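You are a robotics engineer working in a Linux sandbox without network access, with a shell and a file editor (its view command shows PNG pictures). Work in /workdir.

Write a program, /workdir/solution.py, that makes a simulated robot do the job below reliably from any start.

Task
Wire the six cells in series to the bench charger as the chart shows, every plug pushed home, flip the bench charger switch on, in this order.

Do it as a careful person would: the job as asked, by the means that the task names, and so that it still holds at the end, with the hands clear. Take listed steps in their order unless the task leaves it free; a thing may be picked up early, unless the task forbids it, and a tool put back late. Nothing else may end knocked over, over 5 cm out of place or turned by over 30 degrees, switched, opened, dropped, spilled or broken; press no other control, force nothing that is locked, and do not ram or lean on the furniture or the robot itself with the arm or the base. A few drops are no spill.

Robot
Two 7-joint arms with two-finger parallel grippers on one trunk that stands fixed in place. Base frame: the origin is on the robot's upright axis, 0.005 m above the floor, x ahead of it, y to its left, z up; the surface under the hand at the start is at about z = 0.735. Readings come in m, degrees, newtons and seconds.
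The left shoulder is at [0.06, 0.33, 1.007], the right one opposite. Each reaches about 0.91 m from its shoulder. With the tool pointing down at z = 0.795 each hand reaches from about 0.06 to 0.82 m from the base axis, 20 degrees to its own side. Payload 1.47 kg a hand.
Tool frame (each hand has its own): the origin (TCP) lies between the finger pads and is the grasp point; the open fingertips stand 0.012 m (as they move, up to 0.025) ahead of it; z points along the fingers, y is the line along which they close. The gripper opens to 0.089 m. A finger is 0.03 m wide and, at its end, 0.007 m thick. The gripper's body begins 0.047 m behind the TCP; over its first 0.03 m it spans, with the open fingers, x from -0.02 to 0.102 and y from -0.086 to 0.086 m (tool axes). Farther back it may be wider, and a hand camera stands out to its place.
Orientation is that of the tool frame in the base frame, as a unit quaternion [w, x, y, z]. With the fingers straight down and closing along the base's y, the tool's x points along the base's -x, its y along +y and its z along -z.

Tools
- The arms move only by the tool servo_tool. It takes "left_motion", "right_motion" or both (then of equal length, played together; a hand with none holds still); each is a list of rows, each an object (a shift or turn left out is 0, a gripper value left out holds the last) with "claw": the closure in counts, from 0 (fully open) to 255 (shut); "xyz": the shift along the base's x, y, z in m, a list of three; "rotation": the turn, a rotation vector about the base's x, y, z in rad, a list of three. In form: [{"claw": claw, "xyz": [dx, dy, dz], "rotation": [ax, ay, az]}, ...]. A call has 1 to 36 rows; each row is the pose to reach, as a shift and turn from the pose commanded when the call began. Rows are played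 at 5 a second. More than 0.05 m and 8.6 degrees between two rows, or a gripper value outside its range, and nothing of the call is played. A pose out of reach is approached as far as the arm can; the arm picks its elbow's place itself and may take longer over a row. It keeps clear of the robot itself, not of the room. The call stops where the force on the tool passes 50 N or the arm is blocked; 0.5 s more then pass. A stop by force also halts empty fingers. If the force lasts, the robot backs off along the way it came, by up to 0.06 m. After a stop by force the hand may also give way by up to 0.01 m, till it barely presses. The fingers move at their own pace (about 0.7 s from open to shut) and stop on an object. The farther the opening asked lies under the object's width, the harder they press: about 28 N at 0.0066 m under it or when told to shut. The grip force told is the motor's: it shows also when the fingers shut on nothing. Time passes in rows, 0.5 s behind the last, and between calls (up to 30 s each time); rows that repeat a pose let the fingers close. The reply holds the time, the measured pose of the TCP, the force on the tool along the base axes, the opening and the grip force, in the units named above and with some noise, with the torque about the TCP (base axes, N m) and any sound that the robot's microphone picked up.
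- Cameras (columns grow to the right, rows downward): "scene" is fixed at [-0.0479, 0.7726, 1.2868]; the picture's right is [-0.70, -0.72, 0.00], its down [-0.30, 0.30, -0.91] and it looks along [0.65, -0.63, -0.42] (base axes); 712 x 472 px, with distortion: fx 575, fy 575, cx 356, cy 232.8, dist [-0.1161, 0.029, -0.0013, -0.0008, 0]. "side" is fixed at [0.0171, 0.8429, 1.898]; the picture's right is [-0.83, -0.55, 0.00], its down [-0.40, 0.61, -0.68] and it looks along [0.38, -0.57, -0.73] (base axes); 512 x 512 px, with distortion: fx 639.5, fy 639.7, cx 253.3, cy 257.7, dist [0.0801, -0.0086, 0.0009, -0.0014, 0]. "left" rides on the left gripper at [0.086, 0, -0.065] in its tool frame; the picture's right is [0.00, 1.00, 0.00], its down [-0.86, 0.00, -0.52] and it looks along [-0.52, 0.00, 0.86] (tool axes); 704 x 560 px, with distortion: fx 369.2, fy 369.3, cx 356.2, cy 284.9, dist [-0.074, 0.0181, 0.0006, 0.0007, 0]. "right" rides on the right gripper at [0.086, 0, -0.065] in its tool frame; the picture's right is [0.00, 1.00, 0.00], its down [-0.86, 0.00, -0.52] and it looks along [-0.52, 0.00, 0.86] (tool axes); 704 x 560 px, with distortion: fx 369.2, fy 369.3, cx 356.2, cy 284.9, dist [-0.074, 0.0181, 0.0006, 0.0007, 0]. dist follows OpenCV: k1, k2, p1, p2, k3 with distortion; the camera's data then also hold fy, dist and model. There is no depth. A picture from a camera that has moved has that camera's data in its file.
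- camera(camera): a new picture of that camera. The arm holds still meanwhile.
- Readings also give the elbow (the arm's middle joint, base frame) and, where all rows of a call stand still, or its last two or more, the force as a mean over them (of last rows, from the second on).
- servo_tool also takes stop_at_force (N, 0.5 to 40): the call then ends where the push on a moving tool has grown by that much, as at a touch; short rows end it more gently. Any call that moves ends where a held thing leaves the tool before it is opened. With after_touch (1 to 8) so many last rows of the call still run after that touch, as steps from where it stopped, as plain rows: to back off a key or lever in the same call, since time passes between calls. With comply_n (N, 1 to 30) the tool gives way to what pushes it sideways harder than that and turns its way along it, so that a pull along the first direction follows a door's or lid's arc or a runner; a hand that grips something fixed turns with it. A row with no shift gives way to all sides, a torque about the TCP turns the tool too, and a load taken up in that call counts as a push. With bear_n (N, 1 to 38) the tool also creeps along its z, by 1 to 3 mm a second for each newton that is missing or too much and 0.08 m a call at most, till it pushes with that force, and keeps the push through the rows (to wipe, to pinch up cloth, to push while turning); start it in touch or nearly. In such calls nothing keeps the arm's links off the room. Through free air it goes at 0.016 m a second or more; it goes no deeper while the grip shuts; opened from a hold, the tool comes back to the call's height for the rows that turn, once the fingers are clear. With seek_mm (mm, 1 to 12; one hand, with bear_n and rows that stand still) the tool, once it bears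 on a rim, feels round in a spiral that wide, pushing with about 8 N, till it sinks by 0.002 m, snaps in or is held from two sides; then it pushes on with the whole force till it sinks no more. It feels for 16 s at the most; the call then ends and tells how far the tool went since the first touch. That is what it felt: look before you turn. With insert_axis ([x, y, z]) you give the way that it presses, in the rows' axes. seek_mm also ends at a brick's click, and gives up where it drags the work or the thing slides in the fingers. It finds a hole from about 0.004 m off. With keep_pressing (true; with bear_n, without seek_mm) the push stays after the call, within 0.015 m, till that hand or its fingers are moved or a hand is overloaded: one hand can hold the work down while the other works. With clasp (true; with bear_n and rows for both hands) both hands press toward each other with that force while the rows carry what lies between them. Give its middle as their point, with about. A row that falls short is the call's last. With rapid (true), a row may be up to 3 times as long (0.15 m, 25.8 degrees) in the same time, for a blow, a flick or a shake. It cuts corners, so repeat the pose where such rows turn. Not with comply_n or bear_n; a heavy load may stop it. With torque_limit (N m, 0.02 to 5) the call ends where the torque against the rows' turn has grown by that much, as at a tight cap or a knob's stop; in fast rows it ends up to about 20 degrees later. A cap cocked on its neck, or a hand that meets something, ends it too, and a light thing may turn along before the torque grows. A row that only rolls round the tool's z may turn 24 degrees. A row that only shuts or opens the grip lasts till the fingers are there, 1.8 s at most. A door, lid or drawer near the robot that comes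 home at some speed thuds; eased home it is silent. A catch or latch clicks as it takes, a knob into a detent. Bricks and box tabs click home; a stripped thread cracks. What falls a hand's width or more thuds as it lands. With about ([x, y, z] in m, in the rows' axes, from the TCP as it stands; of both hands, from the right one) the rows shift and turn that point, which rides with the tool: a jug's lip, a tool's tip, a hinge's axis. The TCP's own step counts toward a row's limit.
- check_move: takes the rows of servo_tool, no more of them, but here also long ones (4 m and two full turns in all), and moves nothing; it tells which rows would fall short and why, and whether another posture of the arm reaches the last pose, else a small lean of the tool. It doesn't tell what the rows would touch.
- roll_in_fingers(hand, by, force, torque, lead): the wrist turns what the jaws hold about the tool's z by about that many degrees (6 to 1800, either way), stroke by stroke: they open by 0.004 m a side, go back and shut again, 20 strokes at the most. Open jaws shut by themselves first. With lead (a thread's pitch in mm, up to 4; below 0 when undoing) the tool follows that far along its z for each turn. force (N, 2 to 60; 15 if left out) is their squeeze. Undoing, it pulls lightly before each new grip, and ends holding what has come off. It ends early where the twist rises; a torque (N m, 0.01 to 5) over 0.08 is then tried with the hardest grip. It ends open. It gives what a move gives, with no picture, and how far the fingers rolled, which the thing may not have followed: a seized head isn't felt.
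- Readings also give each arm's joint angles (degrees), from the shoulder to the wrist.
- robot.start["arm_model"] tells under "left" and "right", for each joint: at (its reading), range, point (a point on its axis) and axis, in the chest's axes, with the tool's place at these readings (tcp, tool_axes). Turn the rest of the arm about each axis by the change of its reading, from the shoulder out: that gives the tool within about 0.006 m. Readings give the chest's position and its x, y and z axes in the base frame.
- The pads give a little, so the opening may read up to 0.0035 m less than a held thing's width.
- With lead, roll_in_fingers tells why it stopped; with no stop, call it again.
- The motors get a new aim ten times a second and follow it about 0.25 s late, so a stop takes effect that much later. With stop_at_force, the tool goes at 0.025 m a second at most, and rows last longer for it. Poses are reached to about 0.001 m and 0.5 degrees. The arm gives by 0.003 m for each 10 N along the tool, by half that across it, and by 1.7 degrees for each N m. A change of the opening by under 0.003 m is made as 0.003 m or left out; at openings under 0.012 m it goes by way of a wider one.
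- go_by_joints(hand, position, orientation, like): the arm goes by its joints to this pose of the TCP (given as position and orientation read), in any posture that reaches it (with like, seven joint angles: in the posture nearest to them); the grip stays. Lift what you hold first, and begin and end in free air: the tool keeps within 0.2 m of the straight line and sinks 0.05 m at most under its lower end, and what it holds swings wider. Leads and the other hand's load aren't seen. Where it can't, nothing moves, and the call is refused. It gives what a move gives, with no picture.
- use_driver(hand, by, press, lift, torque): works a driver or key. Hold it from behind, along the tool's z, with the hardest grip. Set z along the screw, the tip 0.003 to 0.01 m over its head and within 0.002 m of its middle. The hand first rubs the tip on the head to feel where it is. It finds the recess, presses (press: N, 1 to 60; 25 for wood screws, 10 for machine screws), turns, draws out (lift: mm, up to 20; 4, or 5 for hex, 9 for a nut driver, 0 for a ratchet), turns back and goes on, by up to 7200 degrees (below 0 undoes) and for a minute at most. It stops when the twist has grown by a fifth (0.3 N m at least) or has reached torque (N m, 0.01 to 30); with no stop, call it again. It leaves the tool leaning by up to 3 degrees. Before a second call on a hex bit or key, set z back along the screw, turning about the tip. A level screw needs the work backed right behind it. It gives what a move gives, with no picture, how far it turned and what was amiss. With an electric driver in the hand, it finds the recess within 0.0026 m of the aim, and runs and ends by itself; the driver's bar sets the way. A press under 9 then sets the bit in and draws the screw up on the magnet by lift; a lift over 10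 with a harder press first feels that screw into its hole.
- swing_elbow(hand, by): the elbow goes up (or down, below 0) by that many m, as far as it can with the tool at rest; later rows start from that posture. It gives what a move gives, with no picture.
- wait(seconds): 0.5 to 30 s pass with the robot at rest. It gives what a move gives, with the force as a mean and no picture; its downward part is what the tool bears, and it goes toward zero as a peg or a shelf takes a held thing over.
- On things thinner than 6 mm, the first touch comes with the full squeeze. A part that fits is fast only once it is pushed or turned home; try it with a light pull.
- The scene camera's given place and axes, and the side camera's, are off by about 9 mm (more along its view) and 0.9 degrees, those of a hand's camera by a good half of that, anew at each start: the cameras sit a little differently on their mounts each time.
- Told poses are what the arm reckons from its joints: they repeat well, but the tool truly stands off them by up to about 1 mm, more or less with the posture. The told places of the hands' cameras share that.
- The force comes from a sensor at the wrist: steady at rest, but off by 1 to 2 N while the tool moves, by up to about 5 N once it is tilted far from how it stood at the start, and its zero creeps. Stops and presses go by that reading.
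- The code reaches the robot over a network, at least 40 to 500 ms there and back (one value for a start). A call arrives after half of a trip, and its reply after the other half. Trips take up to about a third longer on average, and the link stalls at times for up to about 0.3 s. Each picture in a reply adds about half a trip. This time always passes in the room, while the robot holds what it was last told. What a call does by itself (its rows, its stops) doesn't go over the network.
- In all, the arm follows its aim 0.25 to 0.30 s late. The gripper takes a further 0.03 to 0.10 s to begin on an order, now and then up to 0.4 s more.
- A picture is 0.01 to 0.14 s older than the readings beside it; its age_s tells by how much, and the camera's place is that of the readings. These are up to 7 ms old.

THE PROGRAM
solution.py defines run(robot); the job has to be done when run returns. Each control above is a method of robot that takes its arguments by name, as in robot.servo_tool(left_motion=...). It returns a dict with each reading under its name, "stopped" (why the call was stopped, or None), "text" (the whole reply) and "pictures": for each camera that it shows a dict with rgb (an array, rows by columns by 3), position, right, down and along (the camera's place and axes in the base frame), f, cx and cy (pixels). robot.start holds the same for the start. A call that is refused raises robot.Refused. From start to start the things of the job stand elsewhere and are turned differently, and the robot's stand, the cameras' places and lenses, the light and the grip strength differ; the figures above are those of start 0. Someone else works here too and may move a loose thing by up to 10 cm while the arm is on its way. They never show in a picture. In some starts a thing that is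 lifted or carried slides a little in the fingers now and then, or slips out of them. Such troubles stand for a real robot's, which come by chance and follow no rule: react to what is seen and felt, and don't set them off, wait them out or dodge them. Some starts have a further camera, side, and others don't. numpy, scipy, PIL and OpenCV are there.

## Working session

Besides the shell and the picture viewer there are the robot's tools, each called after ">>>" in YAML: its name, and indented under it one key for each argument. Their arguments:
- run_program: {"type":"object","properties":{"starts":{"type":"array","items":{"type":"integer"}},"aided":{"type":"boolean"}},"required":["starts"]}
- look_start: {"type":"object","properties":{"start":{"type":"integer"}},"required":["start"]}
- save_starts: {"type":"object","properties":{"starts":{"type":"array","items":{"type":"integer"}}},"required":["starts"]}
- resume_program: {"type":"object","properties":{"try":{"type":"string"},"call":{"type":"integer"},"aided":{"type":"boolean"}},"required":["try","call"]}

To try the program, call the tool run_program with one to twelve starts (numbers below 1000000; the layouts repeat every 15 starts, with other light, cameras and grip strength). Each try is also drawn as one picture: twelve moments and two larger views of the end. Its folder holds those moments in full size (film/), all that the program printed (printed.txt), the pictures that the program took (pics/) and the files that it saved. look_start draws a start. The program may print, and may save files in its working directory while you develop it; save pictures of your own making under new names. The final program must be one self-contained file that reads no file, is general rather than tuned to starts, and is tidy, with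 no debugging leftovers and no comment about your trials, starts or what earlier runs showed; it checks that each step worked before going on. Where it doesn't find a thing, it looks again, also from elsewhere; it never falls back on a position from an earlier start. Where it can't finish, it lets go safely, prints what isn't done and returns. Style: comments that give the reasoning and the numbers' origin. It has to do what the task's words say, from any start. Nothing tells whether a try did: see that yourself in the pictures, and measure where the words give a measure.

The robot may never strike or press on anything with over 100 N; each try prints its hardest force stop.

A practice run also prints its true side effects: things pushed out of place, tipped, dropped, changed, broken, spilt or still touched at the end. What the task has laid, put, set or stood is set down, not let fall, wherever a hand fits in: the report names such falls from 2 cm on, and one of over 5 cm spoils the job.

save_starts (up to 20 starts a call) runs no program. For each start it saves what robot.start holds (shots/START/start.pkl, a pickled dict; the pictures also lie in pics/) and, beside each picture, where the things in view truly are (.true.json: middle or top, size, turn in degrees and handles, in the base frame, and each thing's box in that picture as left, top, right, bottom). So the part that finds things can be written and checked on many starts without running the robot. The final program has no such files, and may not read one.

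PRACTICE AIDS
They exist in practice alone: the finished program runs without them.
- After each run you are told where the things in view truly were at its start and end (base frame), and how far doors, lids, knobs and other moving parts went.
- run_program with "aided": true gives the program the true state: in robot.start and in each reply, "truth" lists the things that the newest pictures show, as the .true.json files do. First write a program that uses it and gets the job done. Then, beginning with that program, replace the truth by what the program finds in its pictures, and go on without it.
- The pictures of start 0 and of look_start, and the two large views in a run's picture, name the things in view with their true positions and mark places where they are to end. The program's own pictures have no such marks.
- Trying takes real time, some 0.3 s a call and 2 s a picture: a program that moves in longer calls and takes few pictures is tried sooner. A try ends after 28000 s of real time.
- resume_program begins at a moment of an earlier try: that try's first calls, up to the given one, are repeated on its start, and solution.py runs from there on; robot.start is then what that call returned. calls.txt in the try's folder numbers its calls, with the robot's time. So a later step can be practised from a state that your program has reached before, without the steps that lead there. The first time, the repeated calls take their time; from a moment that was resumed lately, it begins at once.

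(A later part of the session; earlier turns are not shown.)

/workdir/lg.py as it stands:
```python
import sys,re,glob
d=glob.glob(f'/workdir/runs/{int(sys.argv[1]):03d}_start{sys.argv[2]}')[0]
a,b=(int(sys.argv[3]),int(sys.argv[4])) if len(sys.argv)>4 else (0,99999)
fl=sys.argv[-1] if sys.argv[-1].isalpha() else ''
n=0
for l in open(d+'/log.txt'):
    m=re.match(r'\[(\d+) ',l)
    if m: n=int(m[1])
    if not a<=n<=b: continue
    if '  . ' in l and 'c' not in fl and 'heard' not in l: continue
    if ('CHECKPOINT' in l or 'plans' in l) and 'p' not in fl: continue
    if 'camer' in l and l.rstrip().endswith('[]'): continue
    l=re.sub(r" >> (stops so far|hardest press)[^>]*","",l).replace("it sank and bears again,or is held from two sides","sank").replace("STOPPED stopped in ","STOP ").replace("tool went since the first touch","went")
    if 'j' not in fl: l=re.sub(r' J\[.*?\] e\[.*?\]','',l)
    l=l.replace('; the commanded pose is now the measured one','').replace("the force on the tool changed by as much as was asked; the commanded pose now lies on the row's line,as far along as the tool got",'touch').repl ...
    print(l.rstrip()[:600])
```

```bash
cd /workdir && python sm.py 20 2>&1 | cut -c1-420
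```

```text
== runs/020_start101
[37] pick(0.41,-0.20 s0.98) [52]lean12@-15 s0.98 b1/1.0 [71]lean9@-107 s0.96 b0/1.0 R39 s1.00 L42 s0.93 ag(0.4,-0.0 s1.00) [81]c+(0.4) in1
   !![85] NOTE sought 0.013981066090699157
    0 7 9 11*>18(1.1,0.1) ag(0.8,-0.6 s1.00) [94]1+(0.2) in6
   !![100] TROUBLE the plug did not snap into 1+
    ag(1.2,-1.3 s0.92) [109]1+(0.1) in0
   !![114] NOTE sought 0.01121309598015685
    2 9 14 16*>18(0.7,-1.1)
[127] pick(0.43,0.37 s0.94) [142]lean16@104 s1.00 b1/1.0 [159]lean12@-105 s0.98 b1/0.9 R38 s1.00 L42 s1.00 ag(-0.6,0.6 s1.00) [169]1-(0.8) in1
   !![172] NOTE sought 0.011790494745080315
    1 8 14 19 17*>18(1.1,0.4) ag(0.8,-0.6 s0.97) [182]2+(0.4) in2
   !![185] NOTE sought 0.011497302797872089
    1 8 15 19 23 22*>19(0.4,-0.6)
[200] pick(0.41,0.25 s0.92) [215]lean9@-23 s0.96 b1/1.0 [232]lean16@1 s0.96 b1/0.9 R39 s0.90 L40 s0.87 ag(-0.6,0.8 s1.00) [242]2-(1.3) in1
   !![245] NOTE sought 0.013214014980012956
    0 5 10 10*>18(1.6,0.9) ag(1.1,-0.8 s1.00) [254]3+(0.4) in7
   !![258] TROUBLE the plug did not snap into 3+
    ag(2.3,-2.5 s1.00) [267]3+(0.5) in-0
   !![271] NOTE sought 0.011239069961330284
    2 10 16 20 20*>18(1.1,-2.9)
[285] pick(0.61,-0.46 s0.87) [300]lean3@3 s1.00 b1/1.0 [325]lean17@-65 s0.98 b1/1.0 R38 s0.94 L39 s0.94 ag(0.3,0.0 s1.00) [335]c-(0.4) in1
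   !![340] NOTE sought 0.011552444534942197
    1 10 17 22 21*>19(0.2,0.3) ag(0.6,-0.7 s1.00) [350]6-(0.3) in8 4 11 12 13*>18(-0.0,0.1)
[367] pick(0.55,0.32 s0.93) [382]lean9@-111 s0.94 b0/1.0 [399]lean10@-46 s0.98 b0/1.0 R38 s0.97 L42 s1.00 ag(0.4,-0.1 s0.97) [409]6+(1.3) in1
   !![412] NOTE sought 0.012302712935031601
    0 8 14 14*>18(1.0,0.9) ag(0.6,-0.4 s0.87) [421]5-(0.4) in7
   !![425] TROUBLE the plug did not snap into 5-
    ag(1.5,-1.6 s0.97) [434]5-(0.2) in0
   !![439] NOTE sought 0.011388757946033001
    2 12 18 22 20*>19(1.1,-2.9)
[453] pick(0.72,0.26 s0.92) [468]lean9@-19 s0.98 b1/0.9 [485]lean16@-1 s0.96 b2/1.0 R40 s0.96 L40 s0.90 ag(0.3,-0.3 s0.80) [495]5+(1.7) in2
   !![500] NOTE sought 0.012460066838731687
    1 7 13 13*>18(1.3,0.3) ag(1.0,-1.0 s0.90) [509]4-(0.2) in8 5 12 18 16*>18(-0.1,0.7)
[527] pick(0.77,0.35 s0.95) [543]lean9@-15 s0.96 b2/1.0 [560]lean13@-17 s0.94 b1/1.0 R40 s1.00 L42 s0.87 ag(1.2,-0.1 s1.00) [570]4+(1.8) in2
   !![574] NOTE sought 0.011998787544415301
    2 8 14 18 17*>18(1.2,1.2) ag(1.0,-1.0 s0.94) [584]3-(1.2) in7
   !![588] TROUBLE the plug did not snap into 3-
    ag(2.9,-3.2 s0.87) [597]3-(0.2) in-0
   !![600] NOTE sought 0.0069053780123649044
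    -0 14 17 20 19*>19(1.2,-4.0)
== runs/020_start102
[37] pick(0.53,-0.31 s0.95) [54]lean3@9 s1.00 b0/1.0 [77]lean19@-63 s0.89 b2/0.9 R38 s0.97 L38 s0.90 ag(0.6,-0.2 s0.97) [87]c+(0.6) in8 5 12 15 15*>18(0.8,-0.1) ag(-0.1,-0.1 s0.97) [100]1+(0.9) in6
   !![104] TROUBLE the plug did not snap into 1+
    ag(0.2,0.2 s0.93) [113]1+(0.6) in6 6 11 15 18 21 19*>19(-0.3,0.1)
[130] pick(0.58,0.39 s0.92) [145]lean9@-111 s1.00 b0/1.0 [162]lean11@-43 s1.00 b0/1.0 R38 s1.00 L43 s0.97 ag(0.7,-0.7 s0.96) [172]1-(0.4) in1
   !![177] NOTE sought 0.01238363040396695
    1 8 14 17 20 20*>19(0.6,-0.1) ag(0.6,-0.4 s0.90) [188]2+(0.8) in7
   !![192] TROUBLE the plug did not snap into 2+
    ag(0.3,-0.2 s1.00) [201]2+(0.6) in7 5 12 16 15*>18(-0.0,-0.2)
[218] pick(0.57,0.31 s0.92) [233]lean8@-113 s0.98 b1/1.0 [250]lean10@-48 s0.96 b0/1.0 R39 s0.93 L42 s0.97 ag(0.6,-0.3 s0.93) [260]2-(0.5) in10 3 8 9 11*>18(1.2,-0.0) ag(0.3,-0.4 s0.97) [272]3+(0.4) in9 3 8 10 12*>19(-0.7,0.0)
[287] pick(0.73,-0.41 s0.94) [304]lean3@2 s1.00 b0/1.0 [321]lean10@-59 s0.94 b1/1.0 R39 s1.00 L39 s0.96 ag(0.5,-0.3 s0.88) [331]c-(0.5) in1
   !![334] NOTE sought 0.012703019574296093
    0 8 15 13*>19(0.3,-0.7) ag(-0.8,0.5 s1.00) [343]6-(0.6) in8 4 9 13 11*>18(0.0,0.2)
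[360] pick(0.76,0.36 s0.96) [375]lean9@-18 s0.96 b0/1.0 [392]lean12@-19 s0.96 b0/1.0 R40 s1.00 L42 s0.84 ag(0.2,-0.5 s0.97) [402]6+(0.6) in10 2 9 8*>18(0.9,-0.2) ag(0.5,-0.2 s1.00) [414]5-(0.4) in7
   !![420] TROUBLE the plug did not snap into 5-
    ag(0.4,-0.1 s1.00) [429]5-(0.1) in7 6 13 16 16*>18(0.0,0.5)
[444] pick(0.59,0.23 s0.92) [461]lean0@-94 s1.00 b1/1.0 [478]lean14@0 s1.00 b0/0.9 R38 s0.87 L39 s0.93 ag(0.1,0.0 s0.77) [488]5+(0.1) in9 3 10 10*>18(0.2,-0.5) ag(0.1,-0.4 s0.89) [500]4-(0.4) in7
   !![505] TROUBLE the plug did not snap into 4-
    ag(0.2,-0.3 s0.78) [514]4-(0.1) in7 6 12 12*>17(-0.6,0.1)
[528] pick(0.72,0.27 s0.92) [543]lean9@-25 s0.98 b0/1.0 [560]lean18@1 s1.00 b1/1.0 R40 s1.00 L40 s0.89 ag(0.3,-0.5 s0.96) [570]4+(0.6) in1
   !![574] NOTE sought 0.012493699047705253
    -0 7 12 16 15*>19(1.0,-0.2) ag(0.8,-0.4 s0.00) [584]3-(0.2) in10 3 9 9*>17(-0.1,-0.6)
   !![615] TROUBLE the switch did not click, and the lamp stayed dark
   
== runs/020_start104
[37] pick(0.53,-0.36 s0.96) [54]lean4@8 s0.94 b1/1.0 [79]lean17@-69 s0.98 b1/0.9 R38 s0.90 L40 s0.90 ag(1.0,-0.8 s0.94) [89]c+(0.4) in10 2 8 8*>18(-0.1,0.5) ag(-0.1,-0.2 s0.81) [99]1+(0.7) in9 3 8 9 10*>19(0.2,0.2)
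[114] pick(0.42,0.29 s0.94) [131]lean9@-27 s1.00 b0/0.9 [148]lean17@2 s0.94 b2/1.0 R39 s0.90 L40 s1.00 ag(1.5,-1.3 s0.92) [158]1-(0.4) in1
   !![163] NOTE sought 0.011884314195404477
    1 10 15 19 18*>19(0.6,0.2) ag(1.1,-1.0 s0.90) [173]2+(0.7) in7
   !![177] TROUBLE the plug did not snap into 2+
    ag(1.1,-0.9 s0.97) [186]2+(0.2) in7 5 10 15 13*>19(0.0,0.4)
[201] pick(0.41,0.13 s0.94) [216]lean36@20 s0.96 b2/1.0 [233]lean17@-155 s1.00 b4/1.0 b4/1.0 b0/1.0 taut213 [256]lean17@-51 s0.96 b0/0.9 R41 s0.87 L43 s0.97 ag(1.8,-1.4 s0.85) [266]2-(0.3) in7
   !![270] TROUBLE the plug did not snap into 2-
    R42 s0.93 L43 s0.97 ag(1.2,-0.9 s0.88) [281]2-(0.1) in7 5 11 14 14*>19(-1.3,0.3) ag(0.2,-0.4 s1.00) [292]3+(0.5) in9 3 9 10 12*>19(-0.2,-0.1)
[309] pick(0.63,-0.42 s0.96) [324]lean3@8 s0.98 b1/0.9 [349]lean8@-27 s0.89 b4/0.9 b1/0.9 R41 s0.87 L39 s0.93 ag(1.2,-0.8 s1.00) [361]c-(0.5) in9 4 11 17 15*>19(-0.8,0.2) ag(0.3,-0.1 s0.81) [374]6-(0.9) in7
   !![380] TROUBLE the plug did not snap into 6-
    ag(-0.1,-0.0 s0.92) [389]6-(0.1) in2
   !![394] NOTE sought 0.013327908576825087
    1 8 13 16 14*>19(0.4,0.1)
[408] pick(0.57,0.35 s0.92) [423]lean9@-111 s1.00 b0/1.0 [440]lean11@-47 s0.96 b1/1.0 R38 s0.90 L43 s0.96 ag(0.4,-0.5 s0.83) [450]6+(0.0) in7
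   !![456] TROUBLE the plug did not snap into 6+
    R38 s0.87 L43 s1.00 ag(1.8,-1.6 s0.87) [467]6+(0.4) in1
   !![472] NOTE sought 0.006895001681069046
    2 10 15 19 19*>19(-0.7,0.8) ag(-0.1,0.5 s0.30) [482]5-(0.7) in7 1 10 15 20 19*>19(0.2,-0.2)
[498] pick(0.66,0.28 s0.93) [515]lean8@-22 s0.91 b0/1.0 [532]lean18@1 s1.00 b1/1.0 R40 s0.97 L40 s0.94 ag(0.2,-0.2 s0.96) [542]5+(0.6) in10 2 9 8*>18(-0.5,0.3) ag(-1.7,2.9 s0.50) [553]4-(0.3) in8 5 12 14 14*>19(-0.8,-0.3)
[568] pick(0.73,0.20 s0.93) [583]lean9@-109 s0.98 b0/1.0 [600]lean11@-39 s0.98 b9/0.9 b3/0.9 R37 s0.89 L43 s0.90 ag(0.8,-0.2 s0.92) [612]4+(0.3) in10 3 9 9 12*>19(-0.0,0.0) ag(0.3,-0.2 s0.93) [623]3-(0.4) in9
   !![631] NOTE afresh 0.009312376073201567
    0 9 11 11*>19(-0.3,0.6)
   !![661] TROUBLE the switch did not click, and the lamp stayed dark
   
== runs/020_start105
[37] pick(0.44,-0.24 s0.94) [53]lean3@39 s0.98 b1/1.0 [76]lean21@-61 s0.89 b0/1.0 R39 s0.80 L39 s0.90 ag(0.8,-0.3 s1.00) [86]c+(0.7) in2
   !![89] NOTE sought 0.013398442910794839
    1 6 12 12*>18(1.2,0.5) ag(0.1,-0.1 s1.00) [98]1+(0.4) in7
   !![103] TROUBLE the plug did not snap into 1+
    ag(0.1,-0.1 s0.95) [112]1+(0.4) in7 5 11 11 12*>19(-0.1,0.5)
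[127] pick(0.38,0.19 s0.93) [143]lean8@-112 s0.94 b0/1.0 [160]lean9@-50 s0.98 b1/1.0 R38 s0.90 L42 s0.88 ag(0.6,-0.1 s0.97) [170]1-(1.0) in1
   !![174] NOTE sought 0.01324906415296756
    1 8 11 11*>18(1.4,0.7) ag(0.6,-0.8 s0.95) [183]2+(0.4) in9 3 10 14 13*>18(-0.3,0.3)
[198] pick(0.49,0.37 s0.92) [215]lean9@-113 s0.91 b0/1.0 [232]lean10@-47 s0.98 b1/1.0 R39 s0.76 L42 s0.83 ag(0.2,0.2 s0.85) [242]2-(0.7) in1
   !![247] NOTE sought 0.01247641037349323
    2 6 12 15 15*>18(1.3,0.4) ag(0.7,-0.4 s0.97) [257]3+(0.3) in6
   !![261] TROUBLE the plug did not snap into 3+
    ag(0.5,-0.3 s1.00) [270]3+(0.3) in7 8 13 19 17*>19(0.1,0.2)
[287] pick(0.61,-0.37 s0.90) [302]lean3@42 s0.98 b0/1.0 [325]lean20@-66 s0.94 b0/1.0 R37 s0.94 L39 s0.93 ag(0.3,0.0 s0.90) [335]c-(0.3) in7
   !![341] TROUBLE the plug did not snap into charger-
    R38 s0.94 L39 s0.76 ag(0.7,-0.5 s0.94) [352]c-(0.5) in6 6 14 18 21 22*>19(0.4,-0.0) ag(0.6,-0.3 s0.90) [365]6-(0.3) in9 3 9 8*>18(0.1,0.3)
[380] pick(0.58,0.45 s0.92) [397]lean9@-111 s0.98 b1/1.0 [414]lean11@-42 s0.96 b0/1.0 R38 s0.90 L44 s0.97 ag(-0.1,-0.1 s0.90) [424]6+(0.7) in9 4 9 14 14*>19(1.3,-0.0) ag(0.1,-0.1 s0.95) [436]5-(0.9) in9
   !![444] NOTE afresh 0.008755938851321088
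    0 11 15 14*>17(-0.6,0.7)
[457] pick(0.72,0.32 s0.93) [473]lean9@-25 s0.96 b2/0.9 [490]lean17@1 s0.96 b1/1.0 R39 s0.90 L40 s0.84 ag(-0.7,0.8 s0.81) [500]5+(0.7) in1
   !![504] NOTE sought 0.012953997503429293
    -0 6 11 11*>17(1.2,0.0) ag(1.2,-1.3 s0.79) [513]4-(0.5) in9 4 12 13 15*>18(-0.6,0.7)
[528] pick(0.74,0.41 s0.95) [545]lean9@-120 s0.94 b1/1.0 [562]lean9@-74 s1.00 b0/1.0 R38 s0.71 L41 s0.87 ag(0.4,-0.3 s0.88) [572]4+(0.9) in7
   !![578] TROUBLE the plug did not snap into 4+
    R38 s0.83 L41 s0.83 ag(2.6,1.4 s0.72) [589]4+(0.5) in4
   !![593] TROUBLE the plug did not snap into 4+
    R38 s0.79 L41 s0.86 ag(0.4,0.0 s0.92) [604]4+(0.3) in1
   !![607] NOTE sought 0.013081150985450152
    1 6 10 14 14*>18(1.3,0.0) ag(1.3,-1.0 s0.33) [617]3-(0.2) in8 5 12 14 16*>18(0.1,0.2)
   !![650] TROUBLE the switch did not click, and the lamp stayed dark
   !![680] TROUBLE the switch did not click, and the lamp stayed dark
   !![710] TROUBLE the switch did not click, and the lamp stayed dark
   !![741] TROUBLE the switch did not click, and the lamp stayed dark
   !![771] TROUBLE the switch did not click, and the lamp stayed dark
   !![801] TROUBLE the switch did not click, and the lamp stayed dark
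   !![811] TROUBLE a move of the left hand fell short (out of reach)
   !![821] TROUBLE a move of the left hand fell short (out of reach)
   !![831] TROUBLE a move of the left hand fell short (out of reach)
   
== runs/020_start108
[37] pick(0.41,-0.26 s0.94) [52]lean9@-15 s0.91 b0/1.0 [75]lean19@-90 s0.98 b0/1.0 R38 s0.90 L39 s0.97 ag(0.4,-0.5 s0.89) [85]c+(0.3) in7
   !![91] TROUBLE the plug did not snap into charger+
    R37 s0.84 L39 s0.91 ag(0.1,-0.8 s0.88) [102]c+(0.1) in7 6 12 16 15*>18(-1.5,0.4) ag(0.1,0.5 s0.87) [113]1+(2.2) in0
   !![118] NOTE sought 0.012617417085054261
    1 6 12 15 14*>18(1.4,-0.8)
[132] pick(0.47,0.40 s0.90) [147]lean9@-30 s1.00 b2/0.9 [164]lean16@4 s0.87 b1/1.0 R39 s0.83 L39 s0.87 ag(1.0,-1.5 s0.87) [174]1-(0.1) in6
   !![180] TROUBLE the plug did not snap into 1-
    R39 s0.80 L39 s0.87 ag(0.9,-1.3 s0.84) [191]1-(0.3) in7 6 12 16 15*>19(-1.4,-0.0) ag(-0.0,1.1 s1.00) [202]2+(2.0) in1
   !![205] NOTE sought 0.012520143677483664
    0 7 13 17 15*>19(0.7,-1.7)
[219] pick(0.58,0.33 s0.91) [234]lean4@-27 s1.00 b3/1.0 [251]lean19@-21 s0.98 b1/1.0 R38 s1.00 L43 s0.84 ag(0.7,-0.9 s0.97) [261]2-(0.3) in7
   !![267] TROUBLE the plug did not snap into 2-
    R37 s1.00 L43 s1.00 ag(0.9,-1.1 s1.00) [278]2-(0.1) in6 5 10 15 18 21 19*>20(-1.1,-0.7) ag(0.3,0.1 s1.00) [293]3+(1.8) in1
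   !![297] NOTE sought 0.01406974757443602
    1 6 10 10*>18(1.2,-1.5)
[310] pick(0.52,-0.40 s0.92) [326]lean3@7 s1.00 b0/1.0 [349]lean19@-67 s0.96 b1/0.9 R38 s0.97 L39 s0.97 ag(0.6,-0.8 s1.00) [359]c-(0.2) in7
   !![363] TROUBLE the plug did not snap into charger-
    R36 s0.81 L39 s0.90 ag(0.7,-0.9 s0.91) [374]c-(0.3) in7 6 14 18 21 21*>19(-1.2,-0.2) ag(-0.2,0.2 s0.95) [387]6-(0.9) in7 5 11 15 14*>19(-0.2,-1.0)
[402] pick(0.47,0.21 s0.93) [417]lean0@3 s0.96 b1/1.0 [434]lean4@-153 s1.00 b0/1.0 R39 s0.97 L39 s0.86 ag(-0.2,-0.2 s0.75) [444]6+(0.5) in7
   !![449] TROUBLE the plug did not snap into 6+
    R38 s0.97 L40 s0.93 ag(1.2,-1.5 s0.59) [460]6+(0.9) in7 4 11 16 15*>19(-1.5,-0.5) ag(1.0,-0.5 s0.95) [471]5-(1.0) in9 3 10 11 13*>18(0.6,-0.2)
[487] pick(0.70,0.36 s0.91) [502]lean8@-114 s0.98 b1/1.0 [519]lean11@-42 s0.98 b0/1.0 R38 s0.84 L43 s0.97 ag(0.1,-0.3 s0.84) [529]5+(0.5) in10 3 8 8 11*>19(-1.7,-0.0) ag(0.1,0.1 s0.90) [542]4-(1.0) in7
   !![546] TROUBLE the plug did not snap into 4-
    ag(0.4,-0.1 s0.88) [555]4-(0.6) in2
   !![558] NOTE sought 0.013294003095231988
    1 9 14 14*>17(0.5,-1.7)
[571] pick(0.75,0.21 s0.91) [588]lean9@-123 s0.96 b2/1.0 [605]lean8@-70 s1.00 b0/1.0 R38 s0.93 L40 s0.94 ag(-0.0,0.3 s0.78) [615]4+(0.4) in8 3 8 9 11*>19(-1.1,-0.4) ag(0.3,-0.0 s0.84) [626]3-(1.5) in2
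   !![629] NOTE sought 0.013480294726688102
    0 6 12 11*>18(0.6,-1.5)
== runs/020_start111
[37] pick(0.44,-0.21 s0.95) [52]lean13@-56 s0.89 b11/1.0 b1/1.0 [71]lean13@-7 s1.00 b3/1.0 taut328 [90]lean18@52 s0.98 b0/1.0 R46 s0.93 L38 s0.81 ag(-1.8,2.3 s0.88) [100]c+(1.1) in7
   !![104] TROUBLE the plug did not snap into charger+
    R39 s0.97 L38 s0.93 ag(0.7,-0.4 s0.96) [115]c+(0.4) in9 3 9 10*>17(-0.7,0.2) ag(0.1,0.2 s0.15) [126]1+(0.5) in10 3 8 8*>17(0.1,-0.1)
[140] pick(0.39,0.29 s0.93) [156]lean9@-110 s0.94 b0/1.0 [173]lean9@-48 s1.00 b0/1.0 R42 s0.85 L41 s0.83 ag(1.0,-0.7 s0.89) [183]1-(0.6) in8 4 9 13 13*>18(-0.7,0.4) ag(3.4,-3.4 s0.84) [196]2+(0.8) in0
   !![201] NOTE sought 0.006698862675405315
   !![203] TROUBLE the plug did not snap into 2+
    ag(-3.3,2.7 s0.97) [212]2+(0.3) in2
   !![215] NOTE sought 0.011995864381643462
    1 9 15 16 18*>18(0.6,-0.7)
[229] pick(0.41,0.45 s0.92) [244]lean9@-32 s0.94 b0/1.0 [261]lean17@-0 s0.98 b1/1.0 R39 s0.90 L40 s0.90 ag(1.2,-1.1 s0.96) [271]2-(0.4) in6
   !![277] TROUBLE the plug did not snap into 2-
    R39 s0.96 L40 s0.93 ag(0.0,0.0 s0.55) [288]2-(0.7) in6 6 10 15 18 17*>18(-0.4,0.3) ag(0.8,-0.7 s0.93) [301]3+(0.7) in9 4 10 11*>16(-0.4,-0.4)
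[315] pick(0.69,-0.32 s0.92) [330]lean3@33 s1.00 b1/1.0 [353]lean18@-67 s0.94 b3/1.0 R38 s0.84 L39 s0.90 ag(1.0,-0.7 s1.00) [363]c-(0.5) in8 5 10 14 14*>19(-0.4,0.7) ag(0.7,-0.4 s0.90) [376]6-(0.9) in10 4 9 10*>16(-0.1,-0.5)
[390] pick(0.55,0.35 s0.90) [405]lean9@-111 s0.94 b1/1.0 [422]lean9@-42 s1.00 b1/1.0 R38 s0.97 L41 s0.86 ag(0.6,-0.5 s0.96) [432]6+(0.3) in7
   !![436] TROUBLE the plug did not snap into 6+
    R38 s0.96 L41 s0.90 ag(0.8,-0.1 s0.87) [447]6+(0.6) in7 7 12 16 14*>19(-0.5,-0.0) ag(0.5,-0.4 s0.95) [458]5-(0.9) in8 5 12 17 17*>18(-0.1,-0.8)
[474] pick(0.69,0.36 s0.91) [489]lean8@-22 s0.96 b0/1.0 [506]lean16@-1 s0.96 b1/1.0 R40 s0.87 L39 s0.81 ag(0.2,-0.1 s0.88) [516]5+(0.1) in6
   !![521] TROUBLE the plug did not snap into 5+
    R40 s0.87 L40 s0.79 ag(0.5,0.1 s0.74) [532]5+(0.5) in6 5 12 18 20 20*>19(-1.1,0.3) ag(0.3,-0.6 s0.90) [546]4-(0.4) in9 4 13 17 15*>18(-0.1,0.2)
[561] pick(0.76,0.45 s0.94) [576]lean9@-23 s0.98 b1/1.0 [593]lean12@-22 s1.00 b0/1.0 R41 s0.89 L41 s0.83 ag(-0.5,0.5 s0.69) [603]4+(0.4) in7
   !![607] TROUBLE the plug did not snap into 4+
    R41 s0.89 L41 s0.76 ag(0.3,-0.5 s0.95) [618]4+(0.3) in7 5 12 15 18 17*>19(-0.5,0.2) ag(7.5,-8.1 s0.00) [630]3-(1.0) in6 7 14 19 19*>18(0.2,-0.6)
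   !![660] TROUBLE the switch did not click, and the lamp stayed dark
   !![692] TROUBLE the switch did not click, and the lamp stayed dark
   !![722] TROUBLE the switch did not click, and the lamp stayed dark
   !![754] TROUBLE the switch did not click, and the lamp stayed dark
   !![784] TROUBLE the switch did not click, and the lamp stayed dark
   !![814] TROUBLE the switch did not click, and the lamp stayed dark
   !![824] TROUBLE a move of the left hand fell short (out of reach)
   !![834] TROUBLE a move of the left hand fell short (out of reach)
   !![844] TROUBLE a move of the left hand fell short (out of reach)
   
== runs/020_start112
[37] pick(0.54,-0.37 s0.94) [53]lean3@37 s0.98 b1/1.0 [76]lean19@-63 s0.94 b3/0.9 R38 s0.97 L38 s0.87 ag(0.7,-0.5 s0.84) [86]c+(0.6) in2
   !![91] NOTE sought 0.012871015593186264
    1 8 13 13*>18(0.4,0.6) ag(-0.1,0.1 s0.97) [100]1+(0.9) in9 3 7 8 11*>19(0.1,-0.6)
[117] pick(0.44,0.37 s0.92) [133]lean8@-103 s0.98 b1/1.0 [150]lean13@-34 s1.00 b0/1.0 R38 s0.93 L44 s0.97 ag(1.1,-0.7 s0.93) [160]1-(0.1) in10 3 8 8*>17(0.4,-0.1) ag(0.2,-0.0 s0.97) [172]2+(0.9) in7
   !![176] TROUBLE the plug did not snap into 2+
    ag(0.1,-0.0 s0.77) [185]2+(0.3) in7 5 10 14 18 21 19*>19(-0.3,0.2)
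[203] pick(0.43,0.29 s0.91) [218]lean9@-28 s0.98 b0/1.0 [235]lean17@3 s0.89 b1/1.0 R40 s0.97 L40 s0.97 ag(0.9,-0.2 s0.97) [245]2-(0.9) in2
   !![250] NOTE sought 0.012140685059174428
    2 8 14 17 17*>19(1.1,-0.3) ag(0.4,-0.1 s0.97) [260]3+(0.2) in2
   !![265] NOTE sought 0.012532756697251846
    1 8 14 17 21 18*>19(0.1,-0.7)
[280] pick(0.62,-0.44 s0.95) [297]lean3@-1 s1.00 b0/1.0 [322]lean7@-13 s0.94 b4/0.9 b3/0.9 R40 s0.93 L39 s0.80 ag(0.4,-0.3 s1.00) [334]c-(0.8) in10 4 10 12 14*>19(-0.8,-0.1) ag(0.7,-0.8 s1.00) [345]6-(0.5) in7
   !![350] TROUBLE the plug did not snap into 6-
    ag(0.2,-0.0 s0.42) [359]6-(0.2) in7 6 11 16 19 18*>19(0.1,0.0)
[377] pick(0.48,0.09 s0.92) [392]lean32@147 s0.98 b1/1.0 [409]lean4@-160 s0.96 b0/1.0 R40 s0.97 L39 s0.97 ag(0.1,-0.2 s0.83) [419]6+(0.3) in7
   !![425] TROUBLE the plug did not snap into 6+
    R40 s0.97 L39 s0.93 ag(2.5,-1.5 s0.69) [436]6+(0.8) in7 6 12 17 16*>19(-0.5,-0.3) ag(0.2,-0.4 s0.95) [447]5-(0.7) in10 3 9 8*>18(0.3,0.1)
[463] pick(0.76,0.32 s0.92) [478]lean9@-16 s1.00 b0/1.0 [495]lean12@-14 s0.96 b0/1.0 R40 s0.94 L41 s0.84 ag(1.0,-0.8 s0.77) [505]5+(0.6) in9 3 8 8*>18(0.8,0.4) ag(0.4,-0.2 s0.81) [517]4-(0.7) in9 3 10 9*>18(0.3,0.1)
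[532] pick(0.70,0.20 s0.90) [547]lean9@-31 s0.91 b0/1.0 [564]lean17@4 s0.96 b0/1.0 R39 s1.00 L40 s0.67 ag(0.7,-0.5 s0.76) [574]4+(0.6) in7
   !![580] TROUBLE the plug did not snap into 4+
    R39 s0.83 L39 s0.77 ag(0.9,-0.7 s0.97) [591]4+(0.1) in7 7 14 18 21 19*>19(-0.0,0.0) ag(0.1,-0.9 s0.97) [605]3-(0.4) in7 6 12 15 14*>19(0.3,-0.0)
   !![639] TROUBLE the switch did not click, and the lamp stayed dark
   !![670] TROUBLE the switch did not click, and the lamp stayed dark
   !![702] TROUBLE the switch did not click, and the lamp stayed dark
   !![734] TROUBLE the switch did not click, and the lamp stayed dark
   !![766] TROUBLE the switch did not click, and the lamp stayed dark
   !![796] TROUBLE the switch did not click, and the lamp stayed dark
   !![806] TROUBLE a move of the left hand fell short (out of reach)
   !![816] TROUBLE a move of the left hand fell short (out of reach)
   !![826] TROUBLE a move of the left hand fell short (out of reach)
   
== runs/020_start113
[37] pick(0.48,-0.23 s0.95) [52]lean0@133 s0.98 b0/1.0 [77]lean18@-34 s0.96 b4/0.8 b8/0.8 b1/0.9 taut328 [100]lean11@-51 s0.91 b9/0.9 b5/0.8 b2/0.9 R43 s0.90 L40 s1.00 ag(0.6,-0.4 s0.96) [114]c+(0.0) in2
   !![117] NOTE sought 0.013960537725652644
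    1 6 10 9*>18(1.3,0.3) ag(0.0,-0.1 s1.00) [126]1+(0.6) in7
   !![132] TROUBLE the plug did not snap into 1+
    ag(-0.1,0.1 s1.00) [141]1+(0.3) in7 5 10 13 16 16*>19(-0.3,0.2)
[157] pick(0.47,0.38 s0.92) [174]lean9@-27 s0.96 b1/1.0 [191]lean16@3 s1.00 b0/1.0 R40 s0.96 L40 s1.00 ag(1.3,-0.8 s1.00) [201]1-(0.5) in8 4 10 13 12*>18(0.2,0.0) ag(0.0,-0.3 s0.93) [212]2+(0.7) in7
   !![216] TROUBLE the plug did not snap into 2+
    ag(0.2,-0.1 s0.93) [225]2+(0.3) in7 5 11 15 18 16*>19(-0.1,0.1)
[241] pick(0.48,0.27 s0.93) [256]lean8@-31 s0.98 b1/0.9 [273]lean17@2 s1.00 b1/1.0 R39 s0.82 L41 s1.00 ag(0.1,-0.1 s1.00) [283]2-(0.5) in6
   !![287] TROUBLE the plug did not snap into 2-
    R39 s0.96 L40 s1.00 ag(0.7,0.1 s1.00) [298]2-(0.1) in0
   !![301] NOTE sought 0.011671425655780499
    1 7 12 16 16*>18(1.2,-0.2) ag(0.3,-0.5 s0.96) [311]3+(0.4) in6 5 12 17 21 19*>19(-0.5,0.2)
[327] pick(0.61,-0.34 s0.91) [344]lean3@40 s1.00 b0/1.0 [367]lean20@-64 s0.91 b0/0.9 R37 s0.94 L39 s0.97 ag(0.5,-0.4 s0.97) [377]c-(0.1) in10 1 8 12 15 19 22 26 30 32 29
   !![392] NOTE afresh 0.0145
    -1 3 8 12 16 21 24 27 31 33
   ![402] STOPPED stopped in row 3 (right hand): the force on the tool passed its limit at 59 N (the readings are from after the stop); the commanded pose is now the measured one
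    1
   !![404] TROUBLE the plug did not snap into charger-
    R41 s0.88 L39 s0.97 ag(0.2,0.1 s0.96)
   !![415] TROUBLE the socket charger- was not seen
    R41 s0.92 L38 s1.00 ag(0.5,-0.4 s1.00) [426]c-(0.3) in9
   !![434] NOTE afresh 0.00911143981100726
    0 6 10 10*>19(-0.3,-0.0) ag(0.3,-0.1 s0.97) [443]6-(0.3) in9 3 8 9 12*>18(-0.1,0.1)
[458] pick(0.60,0.35 s0.93) [475]lean4@-28 s0.98 b0/1.0 [492]lean17@-13 s0.94 b0/1.0 R43 s0.97 L42 s0.94 ag(0.5,-0.5 s0.89) [502]6+(0.3) in10 4 9 13 13*>19(0.4,-0.1) ag(1.0,-0.4 s1.00) [515]5-(0.7) in10 3 8 9*>18(-0.5,0.7)
[531] pick(0.70,0.30 s0.93) [547]lean9@-22 s0.98 b1/1.0 [564]lean17@1 s1.00 b0/1.0 R41 s0.77 L40 s0.94 ag(0.8,-0.2 s0.93) [574]5+(0.2) in2
   !![578] NOTE sought 0.010202850608103553
    1 10 12 13*>18(0.5,0.2) ag(-0.6,0.4 s0.79) [587]4-(0.6) in9 4 9 12 12*>18(-0.6,-0.1)
[602] pick(0.73,0.40 s0.96) [617]lean9@-18 s0.96 b1/1.0 [634]lean12@-14 s1.00 b0/1.0 R40 s0.87 L41 s0.97 ag(0.4,-0.3 s0.97) [644]4+(0.6) in1
   !![649] NOTE sought 0.00859271106322057
    -2 5 11 16 20 19*>18(0.2,0.1) ag(-0.2,0.2 s0.00) [660]3-(0.2) in10 2 7 7*>18(-0.7,0.2)
   !![689] TROUBLE the switch did not click, and the lamp stayed dark
   !![721] TROUBLE the switch did not click, and the lamp stayed dark
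   
```

```bash
cd /workdir && python lg.py 20 113 372 440 c | cut -c1-230
```

```text
[372 609]   . servo  10s | R [0.4204,0.0415,0.9706] F[0.2,-0.3,0.2] op 0.0121/28 | L [0.4902,0.142,0.9706] F[-1.9,1.4,0.5] op 0.0121/28
[374 609] held right Plug([ 0.0122 -0.0003  0.0344], [-0.608  0.011 -0.794], 0.94) slant 37.4 tip [ 0.0232 -0.0005  0.0487]
[374 609] held left Plug([0.0136 0.0001 0.0328], [-0.627 -0.004 -0.779], 0.97) slant 38.8 tip [0.0249 0.0002 0.0468]
[375 614]   . servo  14s | R [0.6619,-0.1278,0.9297] F[0.2,-0.3,0.3] op 0.0121/28 | L [0.6648,0.0032,0.9445] F[-1.8,1.5,0.6] op 0.0121/28
[377 614] again right Plug([ 0.0123 -0.0003  0.0344], [-0.632  0.01  -0.775], 0.97) tip moved [ 0.0005  0.0001 -0.0004]
[377 614] socket moved charger- [-0.0001  0.      0.    ]
[378 617]   . servo  11s | R [0.6613,-0.1269,0.9026] F[0.2,-0.2,1.9] op 0.0121/28
[379 619]   . servo {'stop_at_force': 9} 12s | R [0.6607,-0.1272,0.8894] F[-0.2,-0.9,3.2] op 0.0121/28
[379 619] entered 0.010050746660429488 [-0.2 -0.9  3.2]
[379 619] push 0.010050746660429488 [-0.4 -0.7  1.3] False
[380 621]   . servo  5s | R [0.6606,-0.1275,0.8858] F[-3.2,-1.9,9.7] op 0.0121/28
[380 621] push 0.013632858827221761 [-3.4 -1.7  7.8] False
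[381 622]   . servo  6s | R [0.6604,-0.1274,0.8844] F[-5.1,-2.7,13.7] op 0.0121/28
[381 622] push 0.015026706416262914 [-5.3 -2.5 11.8] False
[382 623]   . servo  6s | R [0.6606,-0.1276,0.8838] F[-4.3,-2.4,17.0] op 0.0121/28
[382 623] push 0.015566061476824378 [-4.5 -2.2 15.1] False
[383 624]   . servo  6s | R [0.6604,-0.1276,0.8833] F[-4.3,-3.1,20.7] op 0.0121/28
[383 624] push 0.01599482775360639 [-4.5 -2.9 18.8] False
[384 626]   . servo  5s | R [0.6601,-0.1277,0.8831] F[-3.7,-3.1,24.3] op 0.0121/28
[384 626] push 0.016144219199095033 [-3.9 -2.9 22.4] False
[385 627]   . servo  6s | R [0.6603,-0.1279,0.8828] F[-4.0,-2.6,27.5] op 0.0121/28
[385 627] push 0.01639233855992528 [-4.2 -2.4 25.6] False
[386 628]   . servo  6s | R [0.6604,-0.1278,0.8823] F[-3.3,-2.9,31.7] op 0.0121/27
[386 628] push 0.01679321123271238 [-3.5 -2.7 29.8] False
[387 629]   . servo  6s | R [0.661,-0.1282,0.8812] F[-0.5,-2.2,33.6] op 0.0115/28
[387 629] push 0.017814900891669483 [-0.7 -2.  31.7] False
[388 630]   . servo  7s | R [0.6603,-0.1286,0.8747] F[-1.9,-2.3,30.9] op 0.0115/28
[388 630] push 0.024449430462885724 [-2.1 -2.1 29. ] False
[389 632]   . servo  8s | R [0.6607,-0.1282,0.8753] F[3.6,0.6,2.0] op 0.0121/28
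[390 633]   . servo  6s | R [0.6595,-0.1286,0.8739] F[0.3,-0.5,0.8] op 0.0176/0
[391 635]   . servo  8s | R [0.662,-0.1277,0.884] F[0.3,-0.4,0.4] op 0.0176/0
[392 636]   . servo  5s | R [0.662,-0.1279,0.884] F[0.3,-0.8,0.6] op 0.0115/28
[392 636] NOTE afresh 0.0145
[392 636] push 0.014519188106918324 [ 0.1 -0.6 -1.3] False
[393 637]   . servo  5s | R [0.662,-0.1279,0.884] F[-1.6,-1.5,5.1] op 0.0115/28
[393 637] push 0.014499685019368158 [-1.8 -1.3  3.2] False
[394 639]   . servo  6s | R [0.6617,-0.128,0.8839] F[-3.9,-1.2,10.4] op 0.0115/28
[394 639] push 0.01455403891412188 [-4.1 -1.   8.5] False
[395 640]   . servo  5s | R [0.6616,-0.1281,0.8839] F[-5.2,-1.5,14.4] op 0.0115/28
[395 640] push 0.01453444852169794 [-5.4 -1.3 12.5] False
[396 641]   . servo  6s | R [0.6615,-0.1281,0.8835] F[-5.0,-2.2,18.1] op 0.0115/28
[396 641] push 0.014863345855411048 [-5.2 -2.  16.2] False
[397 642]   . servo  6s | R [0.661,-0.1282,0.8832] F[-4.4,-2.6,22.6] op 0.0115/28
[397 642] push 0.015084954183894772 [-4.6 -2.4 20.7] False
[398 644]   . servo  6s | R [0.6611,-0.1283,0.883] F[-4.8,-2.9,26.2] op 0.0115/28
[398 644] push 0.01524036440196852 [-5.  -2.7 24.3] False
[399 645]   . servo  6s | R [0.6613,-0.1286,0.8827] F[-3.9,-2.3,29.3] op 0.0115/28
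[399 645] push 0.015465553570480628 [-4.1 -2.1 27.4] False
[400 646]   . servo  7s | R [0.6616,-0.1286,0.8822] F[-3.8,-3.2,33.0] op 0.0115/28
[400 646] push 0.01588640897559568 [-4.  -3.  31.1] False
[401 647]   . servo  6s | R [0.6615,-0.1286,0.8802] F[-2.5,-2.5,34.9] op 0.0121/28
[401 647] push 0.01780649045576055 [-2.7 -2.3 33. ] False
[402 649]   . servo  7s | R [0.661,-0.1287,0.8752] F[-0.8,-0.1,3.2] op 0.0115/28 STOP row 3 (right hand): the force on the tool passed its limit at 59 N (the readings are from after the stop)
[402 649] push 0.022910360611729463 [-1.   0.1  1.3] False
[403 653]   . servo {'stop_at_force': 8} 22s | R [0.6621,-0.1289,0.9073] F[0.3,-0.3,0.1] op 0.0115/28
[404 656]   . servo  9s | R [0.6619,-0.129,0.9178] F[0.2,-0.2,0.3] op 0.0115/28
[404 656] TROUBLE the plug did not snap into charger-
[408 657]   . wait {'seconds': 0.5} 5s | R [0.6619,-0.1291,0.9177] F[0.2,-0.2,0.2] op 0.0115/28 | L [0.665,0.0028,0.9442] F[-2.1,1.6,0.3] op 0.0121/28
[409 660]   . servo  11s | R [0.4195,0.042,0.9712] F[0.2,-0.2,0.5] op 0.0115/28 | L [0.4899,0.142,0.9706] F[-1.7,1.7,0.1] op 0.0121/27
[411 660] held right Plug([ 0.0094 -0.0001  0.0265], [-0.656  0.005 -0.755], 0.88) slant 41.0 tip [ 0.0212 -0.0002  0.0401]
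[411 660] held left Plug([0.0136 0.     0.0328], [-0.63   0.    -0.776], 0.97) slant 39.1 tip [0.0249 0.     0.0468]
[412 666]   . servo  13s | R [0.6627,-0.1278,0.9208] F[0.0,-0.1,0.5] op 0.0115/28 | L [0.666,0.0026,0.9362] F[-1.8,1.5,0.6] op 0.0121/28
[413 667]   . servo  7s | R [0.662,-0.1275,0.9056] F[0.2,-0.2,0.7] op 0.0115/28
[415 667] again right Plug([ 0.0091 -0.      0.027 ], [-0.685 -0.001 -0.729], 0.96) tip moved [0.0002 0.0002 0.0001]
[415 667] TROUBLE the socket charger- was not seen
[419 670]   . wait {'seconds': 0.5} 4s | R [0.662,-0.1275,0.9057] F[0.2,-0.3,0.7] op 0.0115/28 | L [0.666,0.0028,0.9363] F[-1.8,1.7,0.6] op 0.0121/28
[420 674]   . servo  10s | R [0.4197,0.0414,0.9706] F[0.1,-0.4,0.5] op 0.0115/28 | L [0.4894,0.1421,0.9707] F[-1.8,1.8,0.6] op 0.0121/28
[422 674] held right Plug([ 0.0091 -0.0001  0.0269], [-0.657  0.005 -0.754], 0.92) slant 41.1 tip [ 0.021  -0.0002  0.0404]
[422 674] held left Plug([0.0135 0.     0.0328], [-0.623 -0.    -0.782], 1.00) slant 38.5 tip [0.0247 0.     0.0469]
[423 679]   . servo  11s | R [0.6623,-0.1274,0.9205] F[-0.1,-0.2,0.8] op 0.0115/28 | L [0.6654,0.0025,0.9357] F[-2.0,1.5,0.4] op 0.0121/28
[424 680]   . servo  6s | R [0.6616,-0.1277,0.9364] F[0.2,-0.3,0.6] op 0.0115/28
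[426 680] again right Plug([ 0.0092 -0.0001  0.0269], [-0.684  0.003 -0.729], 1.00) tip moved [ 0.0005  0.     -0.0004]
[426 680] socket moved charger- [0.0002 0.0002 0.    ]
[427 684]   . servo  9s | R [0.6619,-0.1282,0.8942] F[0.2,-0.2,1.0] op 0.0115/28
[428 685]   . servo  7s | R [0.6619,-0.127,0.8932] F[0.1,-0.2,0.9] op 0.0115/28
[429 687]   . servo  6s | R [0.6616,-0.1278,0.8945] F[0.2,-0.1,0.9] op 0.0115/27
[430 690]   . servo {'stop_at_force': 9} 10s | R [0.6612,-0.1276,0.8818] F[-0.4,-0.9,3.5] op 0.0115/28
[430 690] entered 0.009112357956737038 [-0.4 -0.9  3.5]
[431 691]   . servo  5s | R [0.6612,-0.1276,0.8818] F[0.5,-0.6,1.5] op 0.0115/27
[432 692]   . servo  4s | R [0.6611,-0.1275,0.8818] F[0.0,-0.1,1.0] op 0.0176/0
[433 694]   . servo  4s | R [0.662,-0.1282,0.8888] F[0.3,-0.1,1.0] op 0.0176/0
[434 695]   . servo  4s | R [0.662,-0.1283,0.8889] F[0.3,-0.3,0.9] op 0.0121/27
[434 695] NOTE afresh 0.00911143981100726
[434 695] push 0.00968223058562212 [ 0.1 -0.2  0. ] False
[435 696]   . servo  5s | R [0.6619,-0.1281,0.8856] F[-2.5,-1.3,7.1] op 0.0121/28
[435 696] push 0.012962643703555266 [-2.7 -1.2  6.2] False
[436 697]   . servo  5s | R [0.662,-0.128,0.8836] F[-4.6,-2.5,11.4] op 0.0121/28
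[436 697] push 0.014936632172086184 [-4.8 -2.4 10.5] False
[437 698]   . servo  5s | R [0.6619,-0.1279,0.8799] F[-1.8,-1.5,10.4] op 0.0121/28 >> heard: snap
[437 698] push 0.018597775490558965 [-2.  -1.4  9.5] True
[438 700]   . servo  5s | R [0.6622,-0.1278,0.8799] F[0.0,-0.8,1.3] op 0.0121/28
[438 700] pushed [-0.0003 -0.      0.0186]
[439 701]   . servo  5s | R [0.6619,-0.1274,0.8801] F[0.2,-0.1,1.3] op 0.0209/0
[440 704]   . servo  6s | R [0.5365,-0.1404,0.955] F[0.2,-0.1,0.7] op 0.0209/0
```

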